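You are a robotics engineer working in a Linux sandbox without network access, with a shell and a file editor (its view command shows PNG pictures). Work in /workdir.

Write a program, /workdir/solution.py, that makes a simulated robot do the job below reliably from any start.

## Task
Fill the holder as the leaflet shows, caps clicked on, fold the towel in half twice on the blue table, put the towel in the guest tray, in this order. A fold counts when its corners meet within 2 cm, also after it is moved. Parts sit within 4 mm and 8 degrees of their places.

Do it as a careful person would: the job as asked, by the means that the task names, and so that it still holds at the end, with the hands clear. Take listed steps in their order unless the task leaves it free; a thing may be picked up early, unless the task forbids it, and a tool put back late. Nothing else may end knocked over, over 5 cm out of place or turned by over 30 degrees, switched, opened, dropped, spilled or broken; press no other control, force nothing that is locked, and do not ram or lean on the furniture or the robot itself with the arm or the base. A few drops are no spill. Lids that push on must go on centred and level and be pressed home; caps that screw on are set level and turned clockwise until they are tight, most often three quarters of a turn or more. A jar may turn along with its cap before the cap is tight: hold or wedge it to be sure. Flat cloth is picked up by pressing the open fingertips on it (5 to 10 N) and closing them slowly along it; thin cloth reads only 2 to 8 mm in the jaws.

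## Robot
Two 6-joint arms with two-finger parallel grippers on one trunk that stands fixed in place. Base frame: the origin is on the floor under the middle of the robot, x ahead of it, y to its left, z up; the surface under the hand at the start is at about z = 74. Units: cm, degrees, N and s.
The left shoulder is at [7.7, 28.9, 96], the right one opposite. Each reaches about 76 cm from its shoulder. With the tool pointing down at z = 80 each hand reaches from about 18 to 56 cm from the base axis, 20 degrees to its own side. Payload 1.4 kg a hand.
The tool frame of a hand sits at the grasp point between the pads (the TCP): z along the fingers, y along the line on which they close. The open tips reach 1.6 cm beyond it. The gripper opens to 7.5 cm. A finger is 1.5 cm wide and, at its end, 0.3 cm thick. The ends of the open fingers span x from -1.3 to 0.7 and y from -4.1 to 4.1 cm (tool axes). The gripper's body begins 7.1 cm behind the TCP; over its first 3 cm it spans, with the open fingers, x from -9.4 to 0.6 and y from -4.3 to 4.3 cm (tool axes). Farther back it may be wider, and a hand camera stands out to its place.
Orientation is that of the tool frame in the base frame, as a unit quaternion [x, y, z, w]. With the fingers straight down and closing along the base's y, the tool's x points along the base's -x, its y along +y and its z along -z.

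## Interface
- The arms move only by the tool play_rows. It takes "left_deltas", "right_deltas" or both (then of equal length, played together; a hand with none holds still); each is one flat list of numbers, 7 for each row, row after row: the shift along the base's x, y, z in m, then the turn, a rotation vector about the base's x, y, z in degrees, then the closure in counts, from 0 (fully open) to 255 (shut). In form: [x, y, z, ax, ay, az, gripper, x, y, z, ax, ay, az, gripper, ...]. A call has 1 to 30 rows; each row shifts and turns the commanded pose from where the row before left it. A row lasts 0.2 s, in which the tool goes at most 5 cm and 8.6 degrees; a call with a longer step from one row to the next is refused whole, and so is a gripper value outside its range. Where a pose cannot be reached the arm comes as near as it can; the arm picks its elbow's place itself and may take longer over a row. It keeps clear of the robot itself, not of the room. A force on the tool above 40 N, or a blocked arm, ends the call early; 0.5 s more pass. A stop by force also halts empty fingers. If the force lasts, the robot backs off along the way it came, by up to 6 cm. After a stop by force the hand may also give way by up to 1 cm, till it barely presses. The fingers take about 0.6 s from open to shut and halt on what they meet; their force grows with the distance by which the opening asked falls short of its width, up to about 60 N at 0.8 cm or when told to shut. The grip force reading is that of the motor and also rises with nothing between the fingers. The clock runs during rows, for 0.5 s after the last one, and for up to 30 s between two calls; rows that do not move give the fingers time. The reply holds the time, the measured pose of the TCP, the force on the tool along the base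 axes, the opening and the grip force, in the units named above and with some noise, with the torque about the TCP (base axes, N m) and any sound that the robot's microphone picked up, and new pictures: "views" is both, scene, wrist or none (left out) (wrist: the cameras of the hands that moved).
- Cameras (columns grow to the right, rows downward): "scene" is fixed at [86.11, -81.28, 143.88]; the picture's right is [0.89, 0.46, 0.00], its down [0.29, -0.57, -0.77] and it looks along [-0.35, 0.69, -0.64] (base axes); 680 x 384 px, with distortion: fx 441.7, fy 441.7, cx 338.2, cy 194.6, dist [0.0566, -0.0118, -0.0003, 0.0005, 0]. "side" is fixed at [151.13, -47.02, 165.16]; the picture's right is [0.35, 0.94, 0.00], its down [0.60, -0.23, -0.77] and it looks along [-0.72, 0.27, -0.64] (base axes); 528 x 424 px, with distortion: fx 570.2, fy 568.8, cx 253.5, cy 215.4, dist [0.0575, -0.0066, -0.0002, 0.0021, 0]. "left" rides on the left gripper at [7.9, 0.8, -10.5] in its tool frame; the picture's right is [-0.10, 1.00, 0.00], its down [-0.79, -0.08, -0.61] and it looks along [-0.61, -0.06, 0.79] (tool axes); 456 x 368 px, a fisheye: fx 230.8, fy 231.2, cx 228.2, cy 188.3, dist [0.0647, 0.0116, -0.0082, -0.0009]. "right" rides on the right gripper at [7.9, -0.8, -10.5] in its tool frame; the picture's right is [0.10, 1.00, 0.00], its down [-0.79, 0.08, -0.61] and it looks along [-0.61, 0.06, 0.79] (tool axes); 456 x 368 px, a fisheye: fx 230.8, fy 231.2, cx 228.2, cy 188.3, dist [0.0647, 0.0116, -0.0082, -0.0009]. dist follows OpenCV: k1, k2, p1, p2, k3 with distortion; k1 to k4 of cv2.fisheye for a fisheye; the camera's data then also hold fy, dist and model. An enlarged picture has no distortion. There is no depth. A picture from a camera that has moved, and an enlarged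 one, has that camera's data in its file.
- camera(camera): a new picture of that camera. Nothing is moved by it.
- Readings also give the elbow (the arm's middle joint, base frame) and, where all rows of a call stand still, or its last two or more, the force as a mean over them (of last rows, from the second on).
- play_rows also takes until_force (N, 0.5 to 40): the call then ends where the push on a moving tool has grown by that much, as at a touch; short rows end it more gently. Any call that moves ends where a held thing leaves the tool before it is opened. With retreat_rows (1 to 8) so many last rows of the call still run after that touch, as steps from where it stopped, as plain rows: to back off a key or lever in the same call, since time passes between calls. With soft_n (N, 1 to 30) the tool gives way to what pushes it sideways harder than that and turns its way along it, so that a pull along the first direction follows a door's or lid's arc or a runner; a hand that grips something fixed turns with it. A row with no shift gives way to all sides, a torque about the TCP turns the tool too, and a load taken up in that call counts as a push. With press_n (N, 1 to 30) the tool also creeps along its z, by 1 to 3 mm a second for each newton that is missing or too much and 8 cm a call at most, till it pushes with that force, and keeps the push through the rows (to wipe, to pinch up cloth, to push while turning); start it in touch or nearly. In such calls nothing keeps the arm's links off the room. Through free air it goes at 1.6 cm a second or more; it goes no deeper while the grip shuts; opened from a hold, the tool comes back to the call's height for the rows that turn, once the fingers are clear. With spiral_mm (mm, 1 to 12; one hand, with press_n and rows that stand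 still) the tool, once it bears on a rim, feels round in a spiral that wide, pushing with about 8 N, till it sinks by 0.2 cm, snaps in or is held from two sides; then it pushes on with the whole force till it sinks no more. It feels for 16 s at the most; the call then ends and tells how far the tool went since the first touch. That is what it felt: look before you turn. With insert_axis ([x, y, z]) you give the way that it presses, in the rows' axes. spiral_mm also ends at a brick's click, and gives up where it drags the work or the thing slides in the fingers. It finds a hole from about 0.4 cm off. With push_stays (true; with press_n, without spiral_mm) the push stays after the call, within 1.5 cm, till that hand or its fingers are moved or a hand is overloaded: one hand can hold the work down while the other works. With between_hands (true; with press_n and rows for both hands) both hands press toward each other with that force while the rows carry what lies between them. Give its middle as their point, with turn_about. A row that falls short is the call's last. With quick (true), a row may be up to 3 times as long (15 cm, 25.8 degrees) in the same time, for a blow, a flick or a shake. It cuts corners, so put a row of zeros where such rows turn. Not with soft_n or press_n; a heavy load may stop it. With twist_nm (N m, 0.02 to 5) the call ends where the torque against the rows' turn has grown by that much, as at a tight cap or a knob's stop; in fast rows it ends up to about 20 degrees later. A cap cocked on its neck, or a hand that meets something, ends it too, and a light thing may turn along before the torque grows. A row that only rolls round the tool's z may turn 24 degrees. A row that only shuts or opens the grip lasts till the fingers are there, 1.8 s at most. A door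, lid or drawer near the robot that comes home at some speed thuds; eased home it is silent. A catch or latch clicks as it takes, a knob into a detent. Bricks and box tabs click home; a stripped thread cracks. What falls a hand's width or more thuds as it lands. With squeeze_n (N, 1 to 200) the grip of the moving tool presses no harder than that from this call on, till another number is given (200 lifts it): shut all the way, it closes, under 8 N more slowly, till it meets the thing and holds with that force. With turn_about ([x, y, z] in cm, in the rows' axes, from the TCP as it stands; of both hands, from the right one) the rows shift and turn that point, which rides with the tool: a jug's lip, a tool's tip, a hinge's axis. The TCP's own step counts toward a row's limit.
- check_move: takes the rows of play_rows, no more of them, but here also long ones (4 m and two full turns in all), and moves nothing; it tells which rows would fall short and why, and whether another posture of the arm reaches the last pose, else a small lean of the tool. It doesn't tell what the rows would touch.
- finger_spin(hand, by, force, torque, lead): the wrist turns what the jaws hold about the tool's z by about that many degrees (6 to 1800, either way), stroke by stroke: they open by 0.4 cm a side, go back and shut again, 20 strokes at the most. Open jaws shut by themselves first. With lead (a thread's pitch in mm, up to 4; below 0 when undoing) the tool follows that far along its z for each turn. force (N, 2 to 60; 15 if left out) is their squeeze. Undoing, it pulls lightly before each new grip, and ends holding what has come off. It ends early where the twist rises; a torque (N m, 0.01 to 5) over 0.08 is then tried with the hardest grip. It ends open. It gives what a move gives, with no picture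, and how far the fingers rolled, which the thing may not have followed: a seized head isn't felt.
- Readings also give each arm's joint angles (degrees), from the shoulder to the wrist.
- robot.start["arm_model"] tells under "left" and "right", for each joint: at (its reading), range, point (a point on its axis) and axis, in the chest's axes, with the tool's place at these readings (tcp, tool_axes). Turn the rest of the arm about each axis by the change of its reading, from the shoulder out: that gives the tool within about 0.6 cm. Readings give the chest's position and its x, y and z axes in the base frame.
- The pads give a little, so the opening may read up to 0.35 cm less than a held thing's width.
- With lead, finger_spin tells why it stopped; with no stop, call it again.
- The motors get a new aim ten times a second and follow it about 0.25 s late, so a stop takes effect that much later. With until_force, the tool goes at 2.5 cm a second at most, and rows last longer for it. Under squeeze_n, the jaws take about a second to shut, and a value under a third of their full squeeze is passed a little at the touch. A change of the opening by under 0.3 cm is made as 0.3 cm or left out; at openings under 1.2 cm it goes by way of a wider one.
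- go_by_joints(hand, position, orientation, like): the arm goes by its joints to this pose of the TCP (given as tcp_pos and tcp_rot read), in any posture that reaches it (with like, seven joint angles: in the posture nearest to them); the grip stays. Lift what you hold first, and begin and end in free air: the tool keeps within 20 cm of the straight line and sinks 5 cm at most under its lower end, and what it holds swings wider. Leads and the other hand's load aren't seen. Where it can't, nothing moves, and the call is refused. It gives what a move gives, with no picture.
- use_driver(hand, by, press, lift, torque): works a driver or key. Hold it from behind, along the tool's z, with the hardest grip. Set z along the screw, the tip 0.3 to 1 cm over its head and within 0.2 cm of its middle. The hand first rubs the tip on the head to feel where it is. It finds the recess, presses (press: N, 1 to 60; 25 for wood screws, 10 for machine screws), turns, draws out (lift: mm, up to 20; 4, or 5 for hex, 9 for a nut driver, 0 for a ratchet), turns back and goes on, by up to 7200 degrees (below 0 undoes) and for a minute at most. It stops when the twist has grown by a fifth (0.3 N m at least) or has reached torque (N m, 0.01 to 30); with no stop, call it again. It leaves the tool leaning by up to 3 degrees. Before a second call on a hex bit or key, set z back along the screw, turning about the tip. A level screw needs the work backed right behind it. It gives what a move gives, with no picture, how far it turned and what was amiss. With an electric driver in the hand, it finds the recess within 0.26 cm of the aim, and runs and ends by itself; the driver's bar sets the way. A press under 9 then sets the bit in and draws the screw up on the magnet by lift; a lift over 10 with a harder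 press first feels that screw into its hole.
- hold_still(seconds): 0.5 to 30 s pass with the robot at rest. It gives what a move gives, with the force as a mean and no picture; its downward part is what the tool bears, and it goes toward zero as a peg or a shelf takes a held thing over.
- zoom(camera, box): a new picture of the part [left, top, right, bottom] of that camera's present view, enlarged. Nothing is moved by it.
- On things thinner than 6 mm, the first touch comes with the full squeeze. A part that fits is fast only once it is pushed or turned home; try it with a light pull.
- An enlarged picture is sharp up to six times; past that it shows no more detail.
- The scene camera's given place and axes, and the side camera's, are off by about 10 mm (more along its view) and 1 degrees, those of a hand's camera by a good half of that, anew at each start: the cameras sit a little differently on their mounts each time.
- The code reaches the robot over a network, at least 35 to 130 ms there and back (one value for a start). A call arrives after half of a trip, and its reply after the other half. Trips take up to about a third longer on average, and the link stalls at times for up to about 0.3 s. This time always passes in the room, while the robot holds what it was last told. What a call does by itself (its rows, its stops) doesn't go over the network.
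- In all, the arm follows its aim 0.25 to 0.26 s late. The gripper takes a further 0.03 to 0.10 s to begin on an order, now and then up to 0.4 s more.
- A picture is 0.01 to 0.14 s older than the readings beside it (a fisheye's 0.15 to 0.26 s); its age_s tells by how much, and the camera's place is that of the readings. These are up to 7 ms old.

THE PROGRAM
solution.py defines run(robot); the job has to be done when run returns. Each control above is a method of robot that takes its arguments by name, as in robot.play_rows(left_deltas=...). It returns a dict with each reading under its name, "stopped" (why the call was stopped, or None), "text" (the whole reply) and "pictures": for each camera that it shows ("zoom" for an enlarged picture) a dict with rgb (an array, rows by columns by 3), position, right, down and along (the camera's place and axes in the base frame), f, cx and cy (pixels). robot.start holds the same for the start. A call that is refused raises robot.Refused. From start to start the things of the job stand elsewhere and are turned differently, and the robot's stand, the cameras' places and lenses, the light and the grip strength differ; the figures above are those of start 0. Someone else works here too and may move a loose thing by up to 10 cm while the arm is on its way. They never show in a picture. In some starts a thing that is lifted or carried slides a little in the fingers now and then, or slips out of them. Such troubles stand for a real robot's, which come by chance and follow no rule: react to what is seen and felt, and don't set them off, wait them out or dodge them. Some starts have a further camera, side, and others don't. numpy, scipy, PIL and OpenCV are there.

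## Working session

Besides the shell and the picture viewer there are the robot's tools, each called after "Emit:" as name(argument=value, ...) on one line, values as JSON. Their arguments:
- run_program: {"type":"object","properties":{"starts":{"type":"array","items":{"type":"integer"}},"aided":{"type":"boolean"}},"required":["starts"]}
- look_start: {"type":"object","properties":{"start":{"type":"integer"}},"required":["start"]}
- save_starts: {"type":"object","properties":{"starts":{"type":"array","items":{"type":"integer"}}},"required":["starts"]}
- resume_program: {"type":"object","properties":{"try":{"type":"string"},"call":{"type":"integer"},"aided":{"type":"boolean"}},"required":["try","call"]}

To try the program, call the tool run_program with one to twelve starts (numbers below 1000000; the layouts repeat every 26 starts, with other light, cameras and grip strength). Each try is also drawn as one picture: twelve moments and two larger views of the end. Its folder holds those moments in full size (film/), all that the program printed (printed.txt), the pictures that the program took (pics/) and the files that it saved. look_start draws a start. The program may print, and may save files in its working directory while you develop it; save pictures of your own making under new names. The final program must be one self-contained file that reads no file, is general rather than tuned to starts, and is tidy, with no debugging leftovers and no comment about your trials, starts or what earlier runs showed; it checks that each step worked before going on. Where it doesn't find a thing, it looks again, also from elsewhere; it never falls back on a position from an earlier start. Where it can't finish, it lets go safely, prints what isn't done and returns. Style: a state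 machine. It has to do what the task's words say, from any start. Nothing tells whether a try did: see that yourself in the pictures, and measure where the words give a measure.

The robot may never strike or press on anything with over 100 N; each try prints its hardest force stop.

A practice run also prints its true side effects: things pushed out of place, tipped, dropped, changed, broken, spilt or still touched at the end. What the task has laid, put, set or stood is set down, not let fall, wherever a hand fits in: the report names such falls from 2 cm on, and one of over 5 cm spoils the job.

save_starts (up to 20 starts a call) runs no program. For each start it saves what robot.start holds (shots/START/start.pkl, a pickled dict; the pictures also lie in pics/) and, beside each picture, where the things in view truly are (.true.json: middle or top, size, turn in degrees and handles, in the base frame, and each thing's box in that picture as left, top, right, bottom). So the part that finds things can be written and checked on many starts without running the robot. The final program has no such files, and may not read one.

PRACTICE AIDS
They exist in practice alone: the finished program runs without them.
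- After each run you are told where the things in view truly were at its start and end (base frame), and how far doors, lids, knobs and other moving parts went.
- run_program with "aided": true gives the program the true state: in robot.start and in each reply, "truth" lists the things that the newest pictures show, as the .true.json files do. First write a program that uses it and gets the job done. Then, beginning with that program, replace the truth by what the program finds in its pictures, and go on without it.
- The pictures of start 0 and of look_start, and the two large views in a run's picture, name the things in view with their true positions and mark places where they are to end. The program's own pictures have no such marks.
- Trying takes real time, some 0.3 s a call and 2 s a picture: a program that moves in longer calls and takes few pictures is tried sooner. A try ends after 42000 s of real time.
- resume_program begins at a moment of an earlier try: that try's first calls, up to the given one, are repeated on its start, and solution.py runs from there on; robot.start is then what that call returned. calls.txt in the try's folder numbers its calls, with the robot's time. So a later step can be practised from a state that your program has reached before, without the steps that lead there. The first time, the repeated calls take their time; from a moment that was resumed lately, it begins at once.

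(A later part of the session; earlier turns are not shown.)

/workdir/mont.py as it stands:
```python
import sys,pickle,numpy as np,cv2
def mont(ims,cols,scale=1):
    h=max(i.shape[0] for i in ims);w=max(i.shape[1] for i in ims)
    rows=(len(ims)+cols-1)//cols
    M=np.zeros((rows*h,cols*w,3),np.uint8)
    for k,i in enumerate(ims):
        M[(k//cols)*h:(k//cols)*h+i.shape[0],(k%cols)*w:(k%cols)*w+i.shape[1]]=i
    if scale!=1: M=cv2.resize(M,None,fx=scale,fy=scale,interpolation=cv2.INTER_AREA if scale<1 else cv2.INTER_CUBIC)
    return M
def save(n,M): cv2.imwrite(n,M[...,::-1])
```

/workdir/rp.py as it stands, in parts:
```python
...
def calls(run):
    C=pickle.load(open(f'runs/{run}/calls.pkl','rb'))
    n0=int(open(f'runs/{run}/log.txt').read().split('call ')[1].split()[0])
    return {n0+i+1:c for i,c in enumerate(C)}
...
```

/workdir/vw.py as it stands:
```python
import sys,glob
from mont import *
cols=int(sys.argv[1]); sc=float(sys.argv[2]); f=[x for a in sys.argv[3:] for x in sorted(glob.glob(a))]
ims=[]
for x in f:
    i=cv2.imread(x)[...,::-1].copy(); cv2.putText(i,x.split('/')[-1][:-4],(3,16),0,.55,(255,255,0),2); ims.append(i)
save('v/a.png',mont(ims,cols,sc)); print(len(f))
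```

View /workdir/v/a.png

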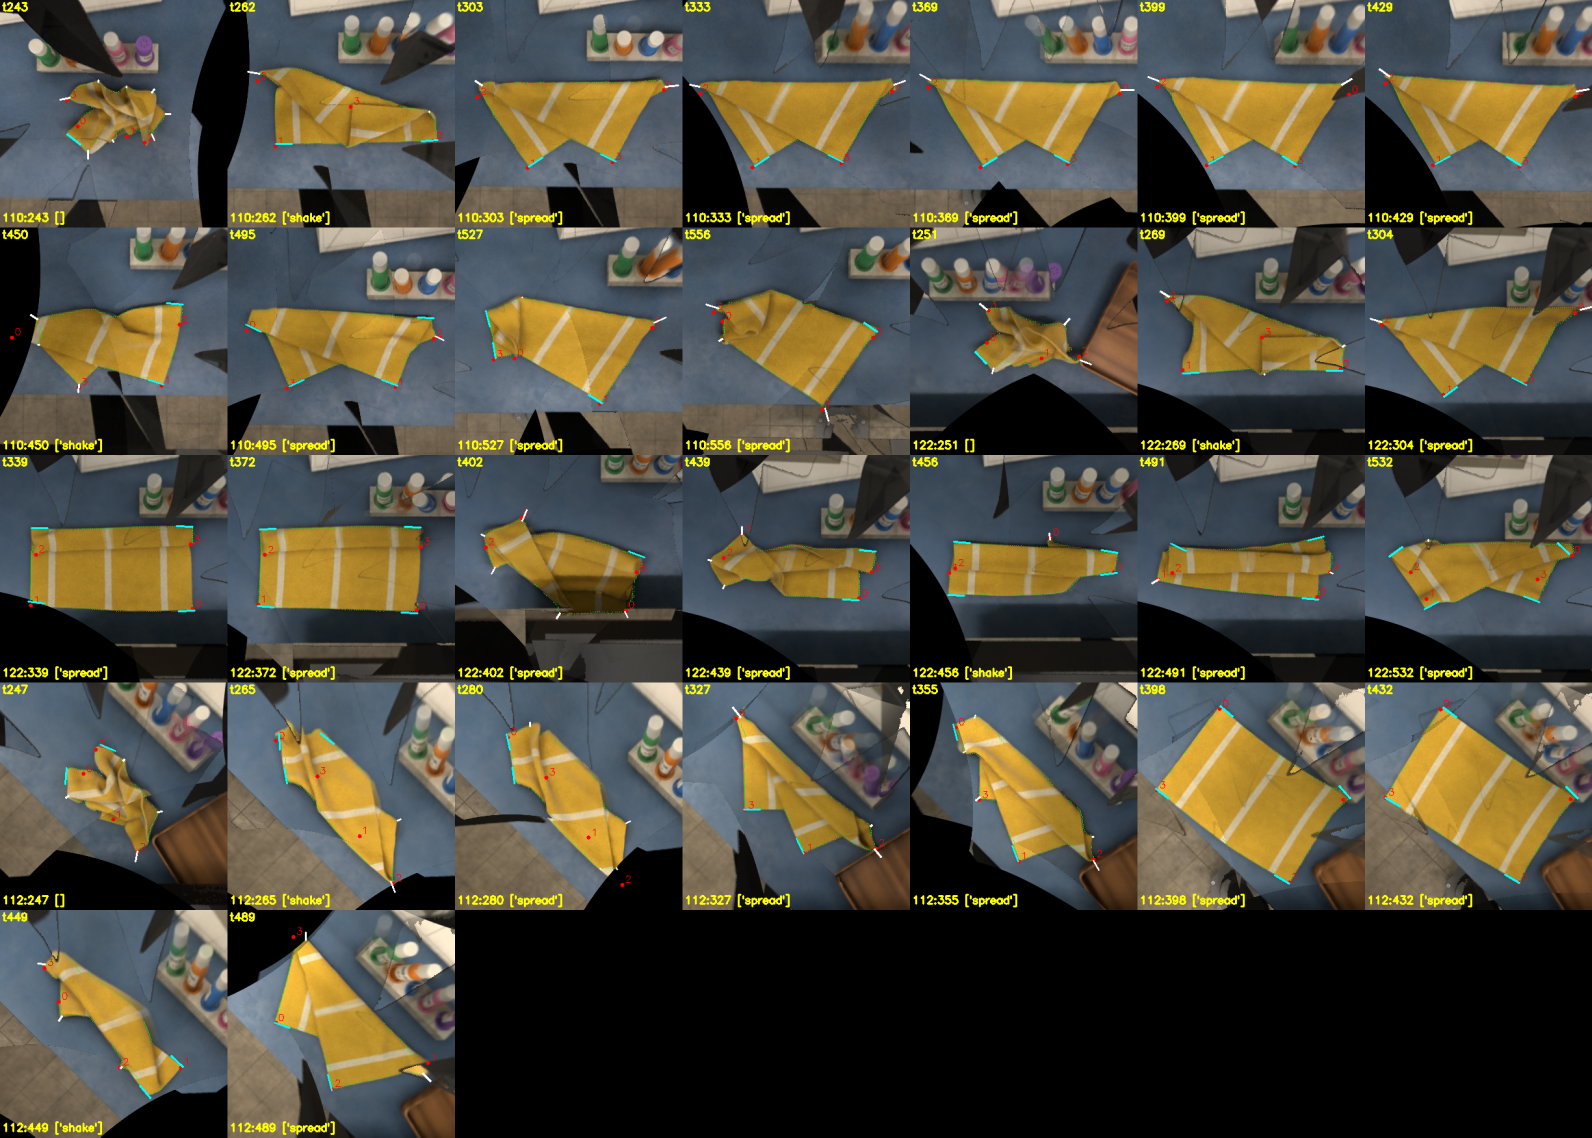

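```bash
cd /workdir && python st.py 058; grep -h "## trial" runs/058_start*/log.txt | cut -c1-220; python - <<'E'
import pickle
c=pickle.load(open('runs/058_start107/calls.pkl','rb'))
for k in c[::-1]:
    t=[x for x in (k[2].get('truth') or []) if 'towel' in x['name']]
    if t: print(t[0]); break
E
```

```text
tart104 442 1: [-0.6  0.5] [0.4 0.4] len 38.7 2: [ 0.1 -0.1  0.3] [-0.6  0.5  1.6] [-1.   2.4  1.3] [-1.1  0.2  3.2] 
tart105 417 1: [ 0.2 -0. ] [-0.2  0.5] len 39.5 2: [ 0.  -0.   0.5] [ 0.2 -0.   1. ] [ 0.  -0.   1.6] [ 0.2 -2.2  2.2] 3: [ 1.1 18.4  0.8] [-0.3 20.5  2.1] [ 0.3 19.1  3.1] 
tart107 450 1: [-1.5 -0.2] [ 0.2 -0.1] len 39.2 2: [-0.1 -0.3  0.3] [-2.2 -0.6  1.7] [-1.7  1.8  2.4] [-2.2 -1.   3.1] 
tart107 719 1: [ 0.3 -0. ] [0.1 0.3] len 39.6 2: [0.1 0.1 0.3] [0.3 0.1 0.9] [-1.4 -0.3  0.4] [-2.2 -2.3  1. ] 3: [0.6 1.3 1.1] [-1.1  1.5  0.8] [-2.2  0.6  1.9] 
tart109 457 1: [0.6 0.3] [-0.7  0.9] len 39.6 2: [-0.  -0.1  0.6] [0.5 0.1 1.3] [-1.5 -0.7  0.4] [-1.5 -2.6  1.9] 3: [2.9 2.5 0.8] [0.7 2.4 0.9] [-0.2  1.   2.7] 
tart115 464 1: [-0.2 -0.1] [0.9 0.3] len 39.6 
tart115 470 1: [-0.2 -0.1] [0.9 0.3] len 39.6 
tart115 476 1: [-0.2 -0.1] [0.9 0.3] len 39.6 
tart115 482 1: [-0.2 -0.1] [0.9 0.3] len 39.6 
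tart115 488 1: [-0.2 -0.1] [0.9 0.3] len 39.6 
tart115 494 1: [-0.2 -0.1] [0.9 0.3] len 39.6 
tart115 500 1: [-0.2 -0.1] [0.9 0.3] len 39.6 
tart115 506 1: [-0.2 -0.1] [0.9 0.3] len 39.6 
tart115 512 1: [-0.2 -0.1] [0.9 0.3] len 39.6 
tart115 518 1: [-0.2 -0.1] [0.9 0.3] len 39.6 
tart115 524 1: [-0.2 -0.1] [0.9 0.3] len 39.6 
tart115 530 1: [-0.2 -0.1] [0.9 0.3] len 39.6 
tart115 536 1: [-0.2 -0.1] [0.9 0.3] len 39.6 
tart115 542 1: [-0.2 -0.1] [0.9 0.3] len 39.6 
tart115 548 1: [-0.2 -0.1] [0.9 0.3] len 39.6 
tart115 554 1: [-0.2 -0.1] [0.9 0.3] len 39.6 
tart115 560 1: [-0.2 -0.1] [0.9 0.3] len 39.6 
tart115 566 1: [-0.2 -0.1] [0.9 0.3] len 39.6 
tart115 572 1: [-0.2 -0.1] [0.9 0.3] len 39.6 
tart115 578 1: [-0.2 -0.1] [0.9 0.3] len 39.6 
tart115 584 1: [-0.2 -0.1] [0.9 0.3] len 39.6 
tart115 590 1: [-0.2 -0.1] [0.9 0.3] len 39.6 
tart115 596 1: [-0.2 -0.1] [0.9 0.3] len 39.6 
tart115 602 1: [-0.2 -0.1] [0.9 0.3] len 39.6 
tart121 340 1: [-0.3  1. ] [0.1 1.6] len 39.2 
tart121 346 1: [-0.3  1. ] [0.1 1.6] len 39.2 
tart121 352 1: [-0.3  1. ] [0.1 1.6] len 39.2 
tart121 358 1: [-0.3  1. ] [0.1 1.6] len 39.2 
tart121 364 1: [-0.3  1. ] [0.1 1.6] len 39.2 
tart121 370 1: [-0.3  1. ] [0.1 1.6] len 39.2 
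tart121 376 1: [-0.3  1. ] [0.1 1.6] len 39.2 
tart121 382 1: [-0.3  1. ] [0.1 1.6] len 39.2 
tart121 388 1: [-0.3  1. ] [0.1 1.6] len 39.2 
tart121 394 1: [-0.3  1. ] [0.1 1.6] len 39.2 
tart121 400 1: [-0.3  1. ] [0.1 1.6] len 39.2 
tart121 406 1: [-0.3  1. ] [0.1 1.6] len 39.2 
tart121 412 1: [-0.3  1. ] [0.1 1.6] len 39.2 
tart121 418 1: [-0.3  1. ] [0.1 1.6] len 39.2 
tart121 424 1: [-0.3  1. ] [0.1 1.6] len 39.2 
tart121 430 1: [-0.3  1. ] [0.1 1.6] len 39.2 
tart121 436 1: [-0.3  1. ] [0.1 1.6] len 39.2 
tart121 442 1: [-0.3  1. ] [0.1 1.6] len 39.2 
tart121 448 1: [-0.3  1. ] [0.1 1.6] len 39.2 
tart121 454 1: [-0.3  1. ] [0.1 1.6] len 39.2 
tart121 460 1: [-0.3  1. ] [0.1 1.6] len 39.2 
tart121 466 1: [-0.3  1. ] [0.1 1.6] len 39.2 
tart121 472 1: [-0.3  1. ] [0.1 1.6] len 39.2 
tart121 478 1: [-0.3  1. ] [0.1 1.6] len 39.2 
tart121 484 1: [-0.3  1. ] [0.1 1.6] len 39.2 
tart127 384 1: [0.6 0.5] [-0.4  1. ] len 39.5 2: [-0.1 -0.2  0.6] [0.4 0.3 1. ] [-0.4  0.2  1.5] [-0.3 -1.9  2. ] 3: [ 0.7 10.4  0.7] [-2.1 12.3  1.6] [-2.2 11.1  2.4] 
  ## trial 5.0 [[2.3, -0.1, 1.3], [2.7, -2.1, 1.6], [3.3, -2.7, 0.3], [2.1, -2.3, 3.2]] [[0.9, -0.7, 0.6], [1.0, -2.8, 0.8], [-1.2, -2.9, 0.3], [0.6, -2.2, 2.1]]
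  ## trial 3.0 [[2.6, -0.3, 0.6], [2.8, -2.3, 0.8], [0.6, -2.6, 0.3], [2.4, -1.7, 2.1]] [[5.0, 1.6, 0.3], [12.4, -9.0, 0.9], [2.0, -1.9, 0.4], [3.4, 0.5, 1.6]]
  ## trial 5.0 [[-0.1, 0.0, 1.0], [-0.3, 0.1, 1.6], [-0.1, -2.2, 2.2], [-0.3, 0.1, 0.5]] [[0.4, 1.9, 0.6], [-0.2, 1.6, 1.0], [-0.4, -0.2, 2.3], [0.9, 1.0, 0.3]]
  ## trial 3.0 [[0.3, 0.4, 0.6], [-0.3, 0.1, 1.0], [-0.6, -1.7, 2.3], [0.8, -0.5, 0.3]] [[-0.1, 0.9, 0.3], [-0.6, 0.9, 0.9], [-0.5, -0.7, 2.4], [0.4, -0.9, 0.3]]
  ## trial 5.0 [[0.7, 0.3, 0.3], [0.2, 0.3, 0.9], [0.1, -1.2, 2.4], [1.0, -1.6, 0.3]] [[0.1, 1.3, 0.3], [-0.8, 1.3, 0.8], [-0.7, -0.2, 2.3], [0.5, -0.9, 0.3]]
  ## trial 3.0 [[3.7, -2.5, 0.3], [1.5, -3.0, 3.1], [2.2, -0.3, 2.4], [1.6, -2.7, 1.7]] [[-0.7, -1.1, 0.3], [-1.0, -0.7, 2.3], [0.3, 1.7, 1.2], [-0.0, -0.8, 0.8]]
  ## trial 5.0 [[1.4, -2.4, 0.3], [1.2, -1.9, 2.3], [2.6, 0.3, 1.2], [2.2, -2.2, 0.8]] [[-1.5, -16.6, 0.5], [-1.2, -1.3, 1.4], [0.2, 0.9, 0.3], [0.1, -2.2, 0.3]]
  ## trial 3.0 [[0.2, -2.2, 1.0], [2.5, 0.2, 0.3], [2.7, 0.2, 0.9], [1.0, -0.1, 0.4]] [[-0.5, -1.0, 1.4], [1.8, 0.1, 0.3], [2.3, 0.9, 1.2], [0.8, 0.6, 0.4]]
  ## trial 5.0 [[1.9, -0.2, 1.3], [-0.2, -1.0, 0.4], [-0.2, -2.9, 1.9], [1.3, -0.4, 0.6]] [[1.9, 1.0, 1.2], [-0.3, 0.3, 0.5], [-0.6, -1.0, 1.8], [1.4, 0.0, 0.3]]
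  ## trial 3.0 [[2.6, 0.3, 1.2], [0.4, -0.4, 0.5], [0.1, -1.8, 1.8], [2.0, -0.7, 0.3]] [[2.0, 1.6, 1.1], [-0.2, 1.1, 0.3], [-0.9, -0.2, 1.8], [1.4, 0.4, 0.3]]
  ## trial 5.0 [[2.7, 0.3, 1.1], [0.5, -0.1, 0.3], [-0.3, -1.4, 1.8], [2.0, -0.9, 0.3]] [[1.8, 0.7, 0.7], [-0.3, 0.5, 0.3], [-1.0, -0.5, 1.6], [0.7, -0.6, 0.4]]
  ## trial 3.0 [[1.2, 0.2, 1.0], [0.4, 0.1, 1.5], [0.5, -2.0, 2.0], [0.7, -0.3, 0.6]] [[1.5, -0.7, 0.6], [-0.0, -1.0, 1.1], [0.1, -2.8, 2.3], [1.3, -2.3, 0.3]]
  ## trial 5.0 [[2.1, 0.3, 0.6], [0.6, 0.2, 1.1], [0.4, -1.6, 2.3], [1.7, -1.2, 0.3]] [[1.8, 1.0, 0.3], [-0.1, 0.8, 0.9], [-0.1, -0.6, 2.0], [2.0, -0.8, 0.3]]
  ## trial 3.0 [[3.0, 0.2, 0.3], [1.0, 0.2, 0.9], [0.9, -1.2, 2.0], [3.0, -1.5, 0.3]] [[2.7, -1.1, 0.3], [0.2, 0.5, 1.3], [0.3, -0.8, 2.0], [3.0, -1.5, 0.4]]
{'name': 'towel', 'centre': [49.7, -43.5, 75.8], 'corners': [[38.5, -44.2, 77.3], [55.4, -53.3, 77.0], [61.5, -42.1, 76.0], [44.5, -33.2, 75.9]], 'top_z': 77.6, 'own_corners': [[44.5, -33.2, 75.9], [43.9, -35.4, 74.8], [42.5, -35.3, 75.1], [43.1, -33.7, 74.8]], 'lies_open': 0.27}
```

```bash
cd /workdir && ./tl 058_start110 289 355 | cut -c1-210; echo; ./tl 058_start122 332 392 | cut -c1-210
```

```text
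### 058_start110
303 A606 open 0.6 [c3* c0 x c1*] | L2 c2:2.7 0.86 | TROUBLE the fingers have missed the towel 
333 A616 open 0.61 [c1* c3* c0 c2] | L2 c2:1.4 0.86 | TROUBLE the fingers have missed the towel 


### 058_start122
339 A796 open 0.78 [c0* x* x* c1*] | L1 c1:2.1 0.15 | TROUBLE the fingers have missed the towel 
372 A789 open 0.77 [c0* x* x* c1*] | L1 c1:1.1 0.25 | R1 c0:0.9 0.22 | TROUBLE the hands stopped: stopped in row 21 (R hand): the held thing  
```

```bash
cd /workdir && awk '$1>=303 && $1<=322 || /^ /{ if($1+0>=303 && $1+0<=322) p=1; if (p) print } $1+0>322{exit}' runs/058_start110/log.txt | cut -c1-230; echo; awk '$1+0==339{p=1} p{print} $1+0==391{exit}' runs/058_start122/log.txt | cut -c1-230
```

```text
303 camera right look_with_either>look_at>look
  ## view area 606 views 4 -> fold_lengthwise [[47.8, -17.0, 74.9], [28.6, 16.6, 74.6], [46.1, 28.8, 76.4], [30.1, -4.4, 74.3]] open 0.6 d03,12 21.7 21.3 01,23 38.7 36.9 02,13 45.8 21.1
  ## tips [('c3:0.9', 0.93, 0.31, 1.0), ('c0:1.0', 0.52, 0.25, 1.0), ('c2:3.0', 0.55, 0.29, 0.1), ('c1:1.0', 0.98, 0.31, 1.0)]
304 t541 pinch>travel>pass_through 16  l [45.45 26.22 86.58] F[-0.7 -0.1  0.1] gap 4.95/0.1 
305 camera left spread_out>pinch>look
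306 t542 pinch>nip_hem>line 4  l [46.97 28.2  80.77] F[-2.5 -0.3  0.1] gap 4.95/0.0 
307 t544 pinch>nip_hem>approach 4  l [47.17 28.1  78.2 ] F[ 0.1  1.  -0.4] gap 4.95/0.1 
      approach [-0.08  0.12  0.36  0.41 -0.24 -0.1 ]
308 t545 pinch>nip_hem>line 4  l [47.19 27.96 76.36] F[0.5 0.9 2.2] gap 4.95/0.0 
309 t546 pinch>nip_hem>grip 3 {'squeeze_n': 200, 'press_n': 6, 'insert_axis': [0, 0, -1]} l [47.2  27.99 76.36] F[-1.2  1.4  3.8] gap 4.95/0.0 
310 t549 spread_out>pinch>nip_hem 10 {'press_n': 6, 'insert_axis': [0, 0, -1]} l [47.07 26.66 76.07] F[1.1 1.5 5.2] gap 0.86/7.2 
311 t554 spread_out>pinch>nip_hem 2  l [47.08 26.65 76.06] F[0.2 0.8 4.4] gap 0.86/7.2 
      pinch ## left layers 2 cost 2.4 c2:2.7 gap 0.86
312 t558 pinch>travel>pass_through 12  r [32.07 -3.66 86.73] F[-1.1 -0.7 -0.1] gap 3.47/0.0 
313 camera right spread_out>pinch>look
314 t559 pinch>nip_hem>line 4  r [31.4  -4.97 80.85] F[-1.2 -0.4 -0.5] gap 3.47/0.0 
315 t561 pinch>nip_hem>approach 4  r [31.35 -4.83 78.39] F[ 0.1  0.8 -0.1] gap 3.47/0.1 
      approach [ 0.31  0.33  0.74 -0.01 -0.53 -0.07]
316 t562 pinch>nip_hem>line 5  r [30.85 -5.29 76.09] F[-0.3 -0.7  0.1] gap 3.47/0.0 
317 t563 pinch>nip_hem>grip 3 {'squeeze_n': 200, 'press_n': 6, 'insert_axis': [0, 0, -1]} r [30.8  -5.22 75.99] F[-1.1 -1.2  5.6] gap 3.47/0.1 
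318 t566 spread_out>pinch>nip_hem 10 {'press_n': 6, 'insert_axis': [0, 0, -1]} r [31.63 -4.29 75.77] F[-1.4 -2.8  9.3] gap 0.78/0.0 
319 t572 spread_out>pinch>nip_hem 2  r [31.66 -4.19 75.89] F[ 0.3 -1.5  3. ] gap 0.0/14.4 
320 t573 pinch>nip_hem>grip 1  r [32.07 -3.33 76.22] F[1.1 0.1 5.6] gap 3.47/0.0 
   TROUBLE the fingers have missed the towel
321 t574 put_down>sweep>sweep 1  l [47.02 26.6  75.99] F[-1.9  1.7  8.3] gap 0.86/7.7 
322 t576 put_down>release>release 6  l [46.26 25.58 76.65] F[-0.1  0.  10. ] gap 4.17/0.0 

339 camera left look_with_either>look_at>look
  ## view area 796 views 2 -> fold_lengthwise [[21.9, 9.4, 74.3], [22.7, 49.2, 74.4], [35.2, 48.0, 75.0], [37.7, 9.8, 75.7]] open 0.78 d03,12 15.8 12.6 01,23 39.8 38.3 02,13 40.8 42.2
  ## tips [('c0:0.2', 0.95, 0.31, 1.0), ('c3:4.1', 0.83, 0.3, 0.9), ('c2:6.2', 0.95, 0.3, 1.0), ('c1:1.4', 0.77, 0.35, 1.0)]
== fold_lengthwise call 339 real 1207
== spread_out call 339 real 1207
340 t553 pinch>travel>pass_through 12  l [25.06 47.64 86.3 ] F[1.9 0.6 0.6] gap 3.5/0.1 
341 camera left spread_out>pinch>look
342 t555 pinch>nip_hem>line 4  l [25.27 49.45 80.39] F[ 1.   0.5 -0.3] gap 3.5/0.1 
343 t556 pinch>nip_hem>approach 4  l [25.33 49.52 77.88] F[0.4 0.9 0.1] gap 3.5/0.0 
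      approach [ 0.06 -0.07  0.25 -0.01 -0.06 -0.35]
344 t558 pinch>nip_hem>line 4  l [25.19 49.56 76.13] F[0.1 0.4 0.6] gap 3.5/0.0 
345 t559 pinch>nip_hem>grip 3 {'squeeze_n': 200, 'press_n': 6, 'insert_axis': [0, 0, -1]} l [25.23 49.52 76.08] F[-0.4 -0.4  6. ] gap 3.5/0.1 
346 t561 spread_out>pinch>nip_hem 10 {'press_n': 6, 'insert_axis': [0, 0, -1]} l [25.54 49.42 75.89] F[-0.5  1.2  6.3] gap 0.68/6.1 
347 t562 spread_out>pinch>nip_hem 2  l [25.52 49.13 75.91] F[-0.7  0.9  4.8] gap 0.15/54.9 
      pinch ## left layers 1 cost 1.5 c1:2.1 gap 0.15
348 t569 pinch>travel>pass_through 28  r [23.31 11.92 86.85] F[-0.5  0.6  0.7] gap 3.5/0.1 
349 camera right spread_out>pinch>look
350 t570 pinch>nip_hem>line 4  r [23.39 10.33 80.45] F[-2.4 -2.8  0.6] gap 3.5/0.1 
351 t572 pinch>nip_hem>approach 4  r [23.43 10.42 78.01] F[-0.4  0.6 -0.3] gap 3.5/0.1 
      approach [ 0.09  0.11  0.27  0.41 -0.6  -0.43]
352 t573 pinch>nip_hem>line 4  r [23.31 10.21 76.32] F[ 0.3 -0.6  3.2] gap 3.5/0.2 
353 t574 pinch>nip_hem>grip 3 {'squeeze_n': 200, 'press_n': 6, 'insert_axis': [0, 0, -1]} r [23.35 10.22 76.28] F[ 1.5 -0.8  1.9] gap 3.5/0.3 
354 t577 spread_out>pinch>nip_hem 10 {'press_n': 6, 'insert_axis': [0, 0, -1]} r [23.43 10.86 76.1 ] F[ 0.7 -1.5  2.6] gap 0.78/0.0 
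355 t578 spread_out>pinch>nip_hem 2  r [23.27 11.33 76.2 ] F[ 0.1 -1.4  3.7] gap 0.0/41.7 
356 t579 pinch>nip_hem>grip 1  r [23.29 12.53 76.58] F[-0.4  0.4  4.6] gap 3.47/0.0 
   TROUBLE the fingers have missed the towel
== recover call 356 real 1322
357 t580 put_down>sweep>sweep 1  l [25.55 49.11 75.88] F[-0.7  2.3 10.1] gap 0.15/54.8 
358 t587 put_down>release>release 6  l [25.35 47.71 76.4 ] F[ 0.4 -1.2 11.4] gap 4.19/0.1 
359 t589 release>rise>line 10  l [24.77 46.51 85.18] F[-0.2  0.4  0.5] gap 4.22/0.1 
  ## released [[21.3, 10.9, 74.3], [22.6, 50.0, 74.6], [34.9, 48.3, 74.9], [36.9, 9.9, 75.7]] open 0.77 d03,12 15.6 12.4 01,23 39.1 38.5 02,13 39.8 42.6
      release 
360 t590 recover>rise>line 1  l [24.44 45.59 85.52] F[0.2 1.2 0.4] gap 4.22/0.1 
361 t592 recover>rise>line 6  r [23.14 12.81 84.48] F[-0.9 -1.3  0.4] gap 3.5/0.0 
== view_towel call 361 real 1372
362 t592 park>rise>line 1  r [22.93 13.24 84.94] F[-1.1 -0.8  0.3] gap 3.5/0.1 
363 t599 park>travel>pass_through 29  r [ 19.82 -50.43 100.4 ] F[-0.8  1.1 -0.4] gap 3.5/0.1 
364 t600 look_with_either>rise>line 1  l [23.99 44.78 85.66] F[-0.3 -0.2 -0.3] gap 4.22/0.1 
365 t603 look_at>travel>pass_through 12  l [34.36 33.85 89.96] F[-1.  -0.4 -0.2] gap 7.5/0.1 
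366 camera left look_with_either>look_at>look
367 t605 look_at>travel>pass_through 7  l [31.94 14.99 90.  ] F[-0.3 -1.1 -0.2] gap 7.5/0.2 
368 camera left look_with_either>look_at>look
369 t608 look_at>travel>pass_through 11  l [32.27 48.89 90.29] F[ 1.2 -0.1 -0.2] gap 7.5/0.1 
370 camera left look_with_either>look_at>look
371 t613 look_at>travel>pass_through 21  l [37.43  2.52 90.55] F[-0.2  1.1 -0.6] gap 7.5/0.0 
372 camera left look_with_either>look_at>look
  ## view area 789 views 4 -> fold_lengthwise [[21.3, 10.9, 74.3], [22.6, 50.0, 74.6], [34.9, 48.3, 74.9], [36.9, 9.9, 75.7]] open 0.77 d03,12 15.6 12.4 01,23 39.1 38.5 02,13 39.8 42.6
  ## tips [('c0:0.3', 0.86, 0.3, 1.0), ('c3:4.4', 0.76, 0.3, 1.0), ('c2:5.9', 0.75, 0.32, 1.0), ('c1:0.4', 0.77, 0.29, 1.0)]
== fold_lengthwise call 372 real 1390
== spread_out call 372 real 1390
373 t619 pinch>travel>pass_through 26  l [23.77 47.94 86.19] F[0.2 0.4 0.1] gap 3.5/0.0 
374 camera left spread_out>pinch>look
375 t621 pinch>nip_hem>line 4  l [23.97 49.81 80.19] F[-0.9  0.1  0.1] gap 3.5/0.1 
376 t622 pinch>nip_hem>approach 4  l [23.95 49.79 77.63] F[-0.3 -1.1  0.4] gap 3.5/0.1 
      approach [ 0.07 -0.04 -0.03 -0.14  0.21 -0.54]
377 t623 pinch>nip_hem>line 3  l [23.86 49.8  76.2 ] F[ 0.1 -0.4  0.7] gap 3.5/0.1 
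378 t624 pinch>nip_hem>grip 3 {'squeeze_n': 200, 'press_n': 6, 'insert_axis': [0, 0, -1]} l [23.87 49.83 76.08] F[-1.7 -0.9  5. ] gap 3.5/0.1 
379 t628 spread_out>pinch>nip_hem 10 {'press_n': 6, 'insert_axis': [0, 0, -1]} l [24.09 49.53 75.91] F[0.7 1.  6.6] gap 0.74/0.1 
380 t629 spread_out>pinch>nip_hem 2  l [24.07 49.29 75.95] F[0.  0.6 5.9] gap 0.25/42.6 
      pinch ## left layers 1 cost 1.5 c1:1.1 gap 0.25
381 t635 pinch>travel>pass_through 29  r [22.41 13.51 86.75] F[ 0.1 -0.3 -0.2] gap 3.5/0.0 
382 camera right spread_out>pinch>look
383 t637 pinch>nip_hem>line 4  r [22.44 12.03 80.42] F[-0.1  0.   0.4] gap 3.5/0.0 
384 t638 pinch>nip_hem>approach 4  r [22.46 12.03 77.87] F[-0.2  0.8  1. ] gap 3.5/0.1 
      approach [ 0.07  0.16  0.08 -0.14  0.12 -0.09]
385 t639 pinch>nip_hem>line 3  r [22.3  11.86 76.52] F[ 1.2  0.9 -0.3] gap 3.5/0.1 
386 t640 pinch>nip_hem>grip 3 {'squeeze_n': 200, 'press_n': 6, 'insert_axis': [0, 0, -1]} r [22.29 11.88 76.41] F[1.1 0.2 2.9] gap 3.5/0.3 
387 t643 spread_out>pinch>nip_hem 10 {'press_n': 6, 'insert_axis': [0, 0, -1]} r [22.38 13.24 76.2 ] F[-0.6 -3.   4.8] gap 0.84/0.0 
388 t644 spread_out>pinch>nip_hem 2  r [22.36 13.36 76.18] F[ 1.9 -0.7  5.1] gap 0.22/30.9 
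      pinch ## right layers 1 cost 4.5 c0:0.9 gap 0.22
389 t649 spread_out>sweep>sweep 30  l [20.99 44.12 95.27] F[ 1.3 -0.2 -1.1] gap 0.25/41.4 r [20.82 15.05 95.22] F[-1.5 -1.8 -0.7] gap 0.0/7.3 stopped in row 21 (right hand): the held thing left the tool; the commanded
   TROUBLE the hands stopped: stopped in row 21 (right hand): the held thing left the tool; the commanded pose is now the measured one
== recover call 389 real 1507
390 t652 put_down>sweep>sweep 12  l [29.41 44.67 78.99] F[-0.1  0.1  0.2] gap 0.25/41.5 
391 t654 put_down>release>release 6  l [29.38 44.68 78.8 ] F[0.3 0.1 0. ] gap 4.19/0.0 
```

```bash
cd /workdir && cat > lw <<'E'
#!/bin/bash
# lw RUN from to [width]
awk -v a=$2 -v b=$3 '$1+0>=a && $1+0>0{p=1} $1+0>b{exit} p{print}' runs/$1/log.txt | grep -v "approach \[" | sed "s/{'squeeze_n.*1\]}//; s/{'press_n.*1\]}//; s/look_with_either>//; s/>pass_through//; s/the commanded.*//" | cut -c1-${4:-190}
E
chmod +x lw; ./lw 058_start106 316 360 | grep -v "nip_hem\|travel\|widen"; python vw.py 6 .45 'runs/058_start106/o*'
```

```text
316 camera left look_at>look
  ## view area 681 views 2 -> fold_lengthwise [[33.4, 41.4, 74.3], [36.9, 2.7, 74.3], [40.3, 8.6, 75.3], [46.4, 46.6, 75.5]] open 0.66 d03,12 14.0 6.8 01,23 38.9 38.5 02,13 33.5 44.9
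  ## tips [('c1:0.3', 0.94, 0.31, 1.0), ('c2:9.9', 0.78, 0.31, 0.8), ('c3:1.2', 0.72, 0.3, 0.8), ('c0:2.2', 0.87, 0.32, 1.0)]
== fold_lengthwise call 316 real 971
318 camera left grip_edge>look_at_corner>look
      look_at_corner ## left score 0.86 moved [ 0.7 -0.6  3. ] {0: [2.2, -0.8, 0.3]}
      grip_edge ## left gap 0.91 nip [ 2.2 -1.5  0.3] tilt 14 {0: [2.6, -0.8, 0.1]}
326 camera right grip_edge>look_at_corner>look
      look_at_corner ## right score 1.00 moved [-0.5  0.3 -2. ] {1: [0.3, -0.1, 0.3]}
      grip_edge ## right gap 0.38 nip [ 2.1 -1.7  0.7] tilt 13 {1: [1.3, -1.9, 1.3], 2: [5.3, -4.9, 1.4]}
333 camera side fold_lengthwise>sweep>film
334 zoom side [238, 247, 369, 378] fold_lengthwise>sweep>film
335 camera scene fold_lengthwise>sweep>film
336 zoom scene [294, 250, 384, 340] fold_lengthwise>sweep>film
337 t541 fold_lengthwise>sweep>sweep 16  l [ 25.2   46.   103.82] F[ 1.1 -1.  -0.7] gap 0.3/51.4 r [ 24.89  10.7  103.86] F[-0.4  1.2  0.4] gap 0.3/9.2 
338 zoom side [204, 56, 506, 357] fold_lengthwise>sweep>film
339 zoom scene [282, 126, 507, 351] fold_lengthwise>sweep>film
      stretch ## 37.6 z [102.  102.1  78.   84.6]
343 t550 follow>sweep>sweep 23  l [35.37 47.7  84.79] F[ 1.  -0.1  0.1] gap 0.3/51.1 r [35.79 11.   84.74] F[1.3 0.5 0.7] gap 0.3/9.0 
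344 zoom side [147, 108, 436, 397] follow>sweep>film
345 zoom scene [247, 144, 455, 352] follow>sweep>film
346 camera left fold_lengthwise>fold_lengthwise>look
      lower ## score 0.99 moved [  5.5   3.8 -10. ] {3: [2.8, -0.4, 0.3]}
347 camera right fold_lengthwise>fold_lengthwise>look
      lower ## score 1.01 moved [-1.5  3.5 -9. ] {2: [2.8, -0.2, 0.3]}
348 t553 follow>sweep>sweep 7  l [37.5  50.21 81.08] F[0.8 0.5 0. ] gap 0.3/50.6 r [30.97 13.88 80.65] F[-0.4  0.4 -0.1] gap 0.3/8.9 
349 zoom side [154, 125, 445, 416] follow>sweep>film
350 zoom scene [248, 158, 456, 366] follow>sweep>film
351 camera left fold_lengthwise>fold_lengthwise>look
      lower ## score 0.89 moved [-0.3  0.1  3. ] {0: [3.7, -2.2, 4.8], 3: [3.0, -0.3, 0.3]}
352 camera right fold_lengthwise>fold_lengthwise>look
      lower ## score 1.00 moved [ 0.1 -0.4  2. ] {1: [1.3, -1.0, 5.2], 2: [2.7, -0.3, 0.3]}
353 t555 follow>sweep>sweep 5  l [36.33 50.82 77.82] F[1.  0.2 1.1] gap 0.3/51.1 r [30.73 13.92 77.84] F[-0.3 -0.7  0.4] gap 0.3/9.4 
354 zoom side [159, 134, 447, 422] follow>sweep>film
355 zoom scene [251, 164, 458, 371] follow>sweep>film
      laid ## left nip [ 1.9 -1.7  1.9] lean 11 {0: [2.4, -1.8, 1.6], 3: [2.9, -0.2, 0.3]}
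      laid ## right nip [ 2.  -0.8  1.8] lean 10 {1: [1.1, -1.0, 2.5], 2: [2.8, -0.4, 0.2]}
356 t559 fold_lengthwise>release>release 6  l [36.24 51.18 77.4 ] F[1.1 0.1 0.2] gap 3.0/0.2 r [30.68 13.5  77.47] F[ 0.  -0.8 -0.3] gap 3.04/0.0 
357 t561 release>rise>line 8  l [36.16 51.33 85.55] F[ 0.3 -0.8 -0.2] gap 3.0/0.0 
358 t564 release>rise>line 8  r [30.56 12.82 85.6 ] F[-1.6 -1.4 -0.3] gap 3.04/0.0 
  ## released [[36.0, 51.5, 75.7], [27.3, 14.2, 75.0], [31.8, 13.1, 74.3], [36.7, 52.0, 74.3]] open 0.43 d03,12 0.9 4.6 01,23 38.3 39.2 02,13 38.6 39.0
      release 
359 camera left fold_lengthwise>release>look
      after ## {0: [1.7, -0.9, 1.7], 3: [2.4, -0.3, 0.3]}
360 camera right fold_lengthwise>release>look
      after ## {1: [-1.8, -1.0, 1.0], 2: [2.8, -0.4, 0.3]}
== view_towel call 360 real 1282
10
```

View /workdir/v/a.png

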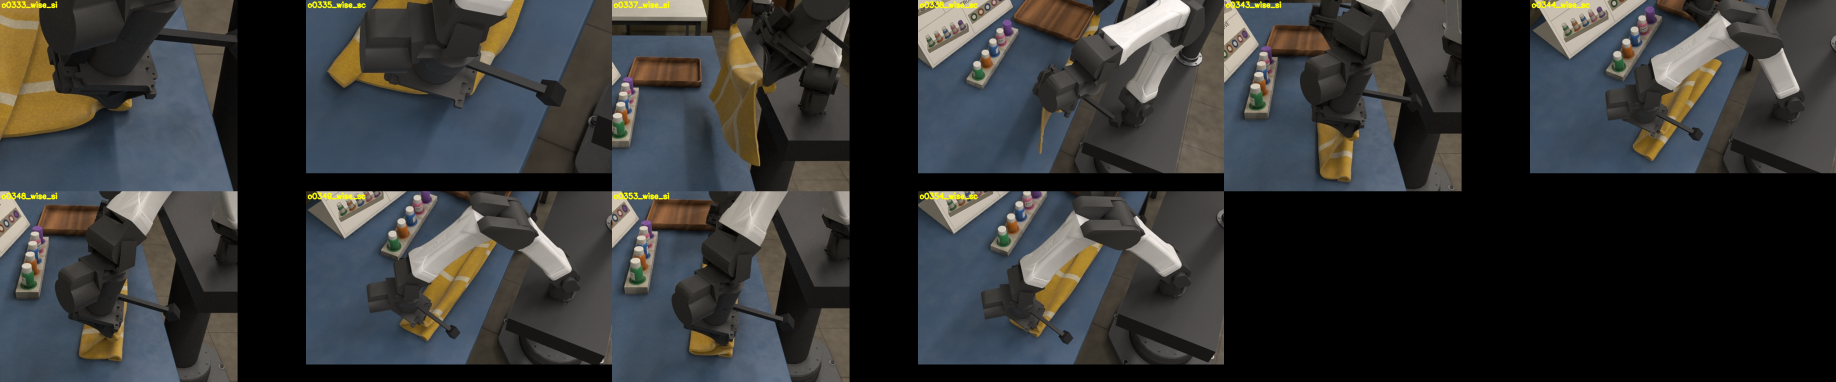

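```bash
cd /workdir && cat st.py; for r in 055 056 057; do python st.py $r | awk '!s[$1 $4 $5 $6 $7]++'; done; ls runs | tail -50 | tr '\n' ' '
```

```text
"""corner statistics of folds: st.py RUN..."""
from rp import *
import re
def main(run):
    lines=open(f'runs/{run}/log.txt').read().split('\n'); st=None; order=None; prev=None
    for l in lines:
        if l.startswith('=='): st=l.split()[1]; n=int(l.split()[3])
        if '## view area' in l or '## released' in l: c=np.array(eval(re.search(r'\[\[.*?\]\]',l).group()))
        if l.startswith('== fold_across'):
            job=snap(run,n); flap,end=job.ends
            if prev is None and 'c' not in dir(): c=np.array([t for t in start(run)['truth'] if 'towel' in t['name']][0]['own_corners'])
            d=norm((c-end.point)[:,:2]); i=np.argsort(d); e=sorted(i[:2],key=lambda k:c[k,2]); f=sorted(i[2:],key=lambda k:-c[k,2]); order=e+f
            h=azimuth(c[f].mean(0)-c[e].mean(0))+90*end.side; F=flat_pose(*c[e[0],:2],h); side=end.side
            loc=lambda c,F:(carry(inverse(F),c[order])*(1,side,1))
            q=loc(c,F); print('\n'+run[-7:],n,'1:',q[1,:2].round(1),(q[2]-q[3])[:2].round(1),'len %.1f'%-q[3,1],end=' ')
        if '## released' in l and order and st=='fold_across': print('2:',*loc(c,F).round(1),end=' ')
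        if l.startswith('== view_towel') and prev=='stow' and order:
            job=snap(run,n); G=flat_pose(*c[order[0],:2],job.open_side); q=loc(c,G); 
            if (place(job.scene.tray)-c[order[0]])@G[:3,0]<0: q[:,:2]*=-1
            print('3:',*q[1:].round(1),end=' ')
        if l.startswith('=='): prev=st
for a in sys.argv[1:]:
    for r in sorted(glob.glob(f'runs/{a}*')): main(r[5:])
print()

start52 425 1: [ 0.7 -1.3] [1.1 0.1] len 39.0 2: [ 0.3 -0.8  0.4] [ 0.7 -1.8  0.9] [1.3 1.  0.3] [-0.5 -1.3  0.7] 3: [ 0.6 -0.2  1.4] [1.3 2.1 0.8] [-0.6  1.8  1.4] 
start53 483 1: [0.4 0.9] [-2.4  1.3] len 37.8 2: [-0.1 -0.5  0.3] [0.2 0.5 1.1] [-1.4 -1.   5.6] [ 1.  -1.5  3.2] 3: [-0.3  1.7  1.1] [-1.7  0.6  6.3] [ 0.4 -0.7  4.8] 
start54 571 1: [-0.2  0. ] [-0.5  0.5] len 38.5 2: [ 0.2 -0.1  0.3] [-0.3  0.1  1.1] [0.3 0.8 1.3] [ 0.5 -0.7  2.3] 3: [0.  0.3 1.3] [0.5 1.  1.5] [ 0.7 -0.4  2.7] 
start56 656 1: [-4.9  0.1] [0.1 0.2] len 38.6 2: [-0.  -0.1  0.3] [-4.8  0.2  1.4] [-4.6  1.6  2.1] [-4.6 -0.8  2.9] 
start59 502 1: [-1.   0.2] [-0.8  0.2] len 38.7 2: [0.1 0.  0.4] [-1.1  0.2  0.5] [-0.1  1.3  1.6] [ 0.7 -0.5  2.7] 3: [-1.4  0.8  1.2] [-0.4  2.   1.8] [0.1 0.3 3.7] 
start60 407 1: [-0.9 -0.5] [-0.6  0.6] len 38.8 2: [-0.  -0.2  0.3] [-0.8 -0.5  0.9] [-0.4  0.3  1.7] [-0.3 -1.5  2.4] 3: [-1.9  0.8  0.8] [-1.9  1.2  1.3] [-2.4 -0.6  2.3] 
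start64 371 1: [-0.2  0.3] [-0.6  0.3] len 38.7 2: [ 0.  -0.   0.3] [-0.2  0.4  1.4] [0.4 0.7 1.9] [ 0.9 -0.8  2.1] 3: [-0.3  1.   1.5] [0.9 1.8 2.1] [1.2 0.9 2.8] 
start66 379 1: [-1.1 -0.4] [-0.5  0.2] len 39.1 2: [ 0.2 -0.1  0.6] [-0.9 -0.5  0.7] [-0.8  0.1  1.2] [-0.4 -2.1  2.4] 3: [-1.2  0.   0.9] [-1.   0.5  1.6] [-1.2 -1.   2.9] 
start70 656 1: [-0.4 -0.6] [-0.4 -0.3] len 39.6 2: [ 0.  -0.2  0.3] [-0.4 -0.7  1.1] [1.1 0.9 1.4] [ 1.6 -1.2  2.3] 3: [-0.5 -0.1  1.6] [1.2 1.3 1.8] [ 1.2 -0.3  2.7] 
start76 1985 1: [0.3 0.1] [0.1 0.4] len 39.2 2: [-0.   0.   0.3] [0.3 0.2 1.6] [1.6 0.2 2. ] [ 1.9 -1.3  3.1] 3: [0.4 0.3 1.4] [1.9 0.1 2.2] [ 1.9 -1.4  3. ] 

tart100 823 1: [0.7 0.9] [-2.1  1.4] len 39.4 2: [0.1 1.2 0.3] [0.8 2.2 1.1] [-1.7  0.7  0.3] [0.8 0.4 2.2] 3: [0.9 1.3 1.4] [-1.3  0.9  0.8] [1.  0.6 3.3] 
start84 450 1: [0.8 0.9] [-0.9  1.4] len 39.2 2: [ 0.1 -0.   0.4] [0.8 0.9 0.7] [-0.2  0.2  0.9] [ 0.4 -0.7  2.3] 3: [1.3 2.  0.8] [-0.2  1.8  0.9] [0.1 1.1 3. ] 
start88 339 1: [-0.2  1. ] [-0.7  1.3] len 39.3 2: [ 0.  -0.   0.3] [-0.2  1.   0.7] [0.5 1.6 1.1] [0.7 0.8 2.5] 3: [-0.5  1.5  0.8] [0.2 2.  1.5] [0.1 1.7 3.2] 
start89 345 1: [1.6 0.2] [0.8 0.5] len 38.5 
start91 355 1: [0.5 0.1] [-0.   0.4] len 39.5 2: [ 0.  -0.1  0.3] [0.4 0.2 1.4] [0.1 0.2 2. ] [-0.9 -1.5  2.1] 3: [-1.   0.9  2.5] [-1.3  0.7  3.6] [-3.  -0.9  3.5] 
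start94 364 1: [ 1.7 -0.3] [1.2 1. ] len 38.2 2: [-0.2  3.   0.3] [1.4 2.8 1.6] [1.  1.9 1.8] [-0.1  0.8  2.2] 3: [2.1 0.4 1.8] [ 1.4 -0.1  2.2] [-0.2 -1.1  2.4] 
start98 382 1: [0.6 0.6] [-0.7  1.1] len 39.7 2: [ 0.1 -0.   0.3] [0.6 0.5 1.4] [-0.7 -0.9  1.4] [-0.5 -1.9  1.9] 3: [0.7 1.  1.7] [-1.   0.3  1.8] [-1.  -0.6  2.3] 
start99 387 1: [-2.7  1.9] [0.1 1.2] len 38.2 2: [-0.3  0.1  0.3] [-2.7  2.   2.4] [-2.4  1.4  2.7] [-2.6 -0.5  5.1] 
start99 525 1: [-0.3  0.5] [-0.3  1.1] len 39.4 2: [ 0.  -0.   0.3] [-0.3  0.5  1.6] [-0.6 -1.1  1.4] [-0.9 -2.   2. ] 3: [-2.9  3.6  0.8] [-3.4  2.5  1.7] [-4.2  2.4  2.2] 
043_start29 044_start29 045_start29 046_start29 047_start29 048_start29 049_start29 050_start29 051_start29 052_start29 053_start29 054_start29 055_start29 056_start52 056_start53 056_start54 056_start56 056_start57 056_start59 056_start60 056_start64 056_start66 056_start70 056_start71 056_start76 057_start100 057_start81 057_start84 057_start87 057_start88 057_start89 057_start91 057_start93 057_start94 057_start95 057_start98 057_start99 058_start104 058_start105 058_start106 058_start107 058_start109 058_start110 058_start112 058_start115 058_start118 058_start121 058_start122 058_start127 mock_start29 Traceback (most recent call last):
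  File "/workdir/st.py", line 23, in <module>
    for r in sorted(glob.glob(f'runs/{a}*')): main(r[5:])
                                              ~~~~^^^^^^^
  File "/workdir/st.py", line 10, in main
    job=snap(run,n); flap,end=job.ends
  File "/workdir/rp.py", line 9, in snap
    def snap(run,n): return Un(open(f'runs/{run}/snap/{n:03d}.pkl','rb')).load()[0]
                               ~~~~^^^^^^^^^^^^^^^^^^^^^^^^^^^^^^^^^^^^^
FileNotFoundError: [Errno 2] No such file or directory: 'runs/055_start29/snap/387.pkl'
```

```bash
cd /workdir && cat lk.py; python lk.py fold_across 058
```

```text
"""after-release looks with the true corners: lk.py name RUN..."""
from rp import *
ims=[]
for a in sys.argv[2:]:
  for f in sorted(glob.glob(f'runs/{a}*/snap/look*.pkl')):
    name,c,v,tc=Un(open(f,'rb')).load()
    if name not in sys.argv[1]: continue
    p=v.project(c.point); z=3; im=draw(v,tc[norm(tc-c.point)<8],z=z)
    x,y=(p*z).astype(int); x=np.clip(x,190,im.shape[1]-190); y=np.clip(y,200,im.shape[0]-100); im=im[y-200:y+100,x-190:x+190].copy()
    cv2.putText(im,f.split('/')[1][9:]+':'+f[-7:-4],(3,16),0,.55,(255,255,255),2); ims.append(im)
show(ims,4); print(len(ims))
6
```

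View /workdir/v/a.png

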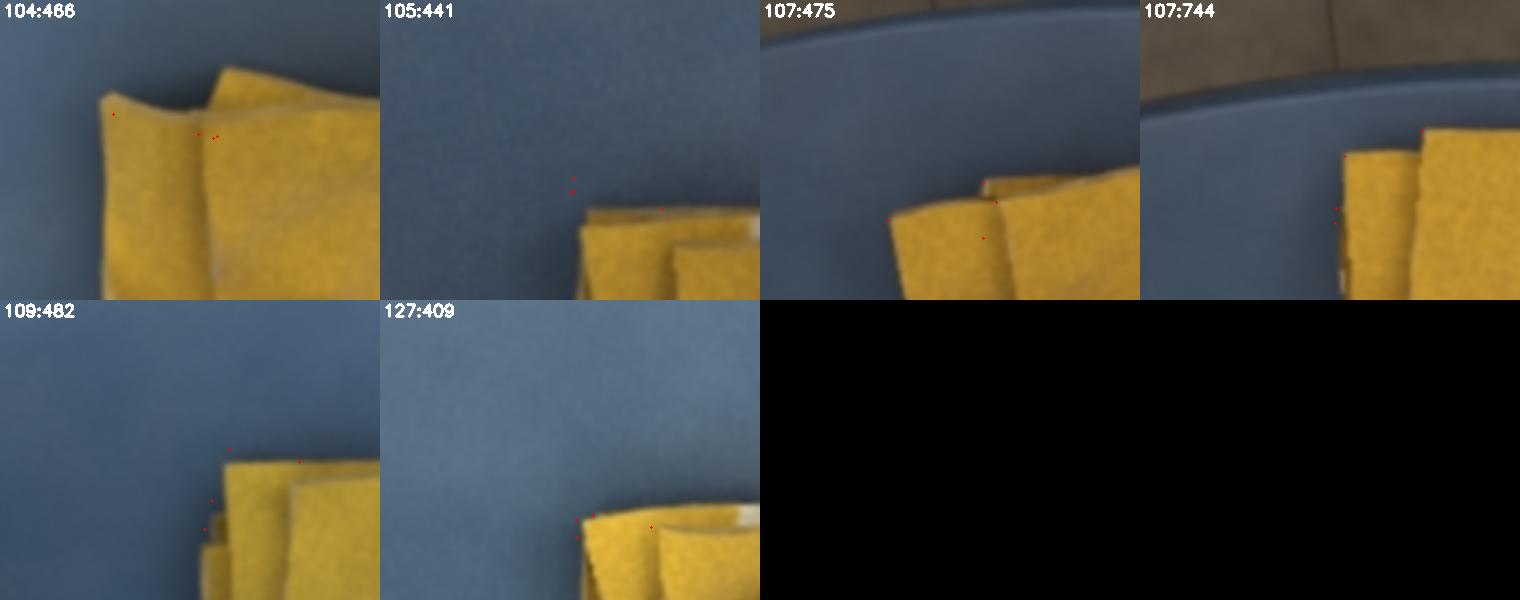

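```bash
cd /workdir && ls runs/058_start104/o*stow* runs/058_start107/o*stow* runs/058_start109/o*stow* | xargs -n1 basename | tr '\n' ' '; python vw.py 5 .5 'runs/058_start104/o04[0-9][0-9]_stow*' 'runs/058_start107/o04[0-9][0-9]_stow*' 'runs/058_start109/o0[45][09][0-9]_stow*'
```

```text
o0479_stow_si.png o0480_stow_sc.png o0482_stow_si.png o0483_stow_sc.png o0485_stow_si.png o0486_stow_sc.png o0488_stow_si.png o0489_stow_sc.png o0506_stow_si.png o0507_stow_sc.png o0509_stow_si.png o0510_stow_sc.png o0512_stow_si.png o0513_stow_sc.png o0515_stow_si.png o0516_stow_sc.png o0489_stow_si.png o0490_stow_sc.png o0492_stow_si.png o0493_stow_sc.png o0495_stow_si.png o0496_stow_sc.png o0498_stow_si.png o0499_stow_sc.png o0518_stow_si.png o0519_stow_sc.png o0521_stow_si.png o0522_stow_sc.png o0524_stow_si.png o0525_stow_sc.png o0527_stow_si.png o0528_stow_sc.png o0758_stow_si.png o0759_stow_sc.png o0761_stow_si.png o0762_stow_sc.png o0764_stow_si.png o0765_stow_sc.png o0767_stow_si.png o0768_stow_sc.png o0791_stow_si.png o0792_stow_sc.png o0794_stow_si.png o0795_stow_sc.png o0797_stow_si.png o0798_stow_sc.png o0803_stow_si.png o0804_stow_sc.png o0496_stow_si.png o0497_stow_sc.png o0499_stow_si.png o0500_stow_sc.png o0502_stow_si.png o0503_stow_sc.png o0505_stow_si.png o0506_stow_sc.png o0525_stow_si.png o0526_stow_sc.png o0528_stow_si.png o0529_stow_sc.png o0531_stow_si.png o0532_stow_sc.png o0534_stow_si.png o0535_stow_sc.png o0554_stow_si.png o0555_stow_sc.png o0557_stow_si.png o0558_stow_sc.png o0560_stow_si.png o0561_stow_sc.png o0563_stow_si.png o0564_stow_sc.png o0585_stow_si.png o0586_stow_sc.png o0588_stow_si.png o0589_stow_sc.png o0591_stow_si.png o0592_stow_sc.png o0597_stow_si.png o0598_stow_sc.png 28
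```

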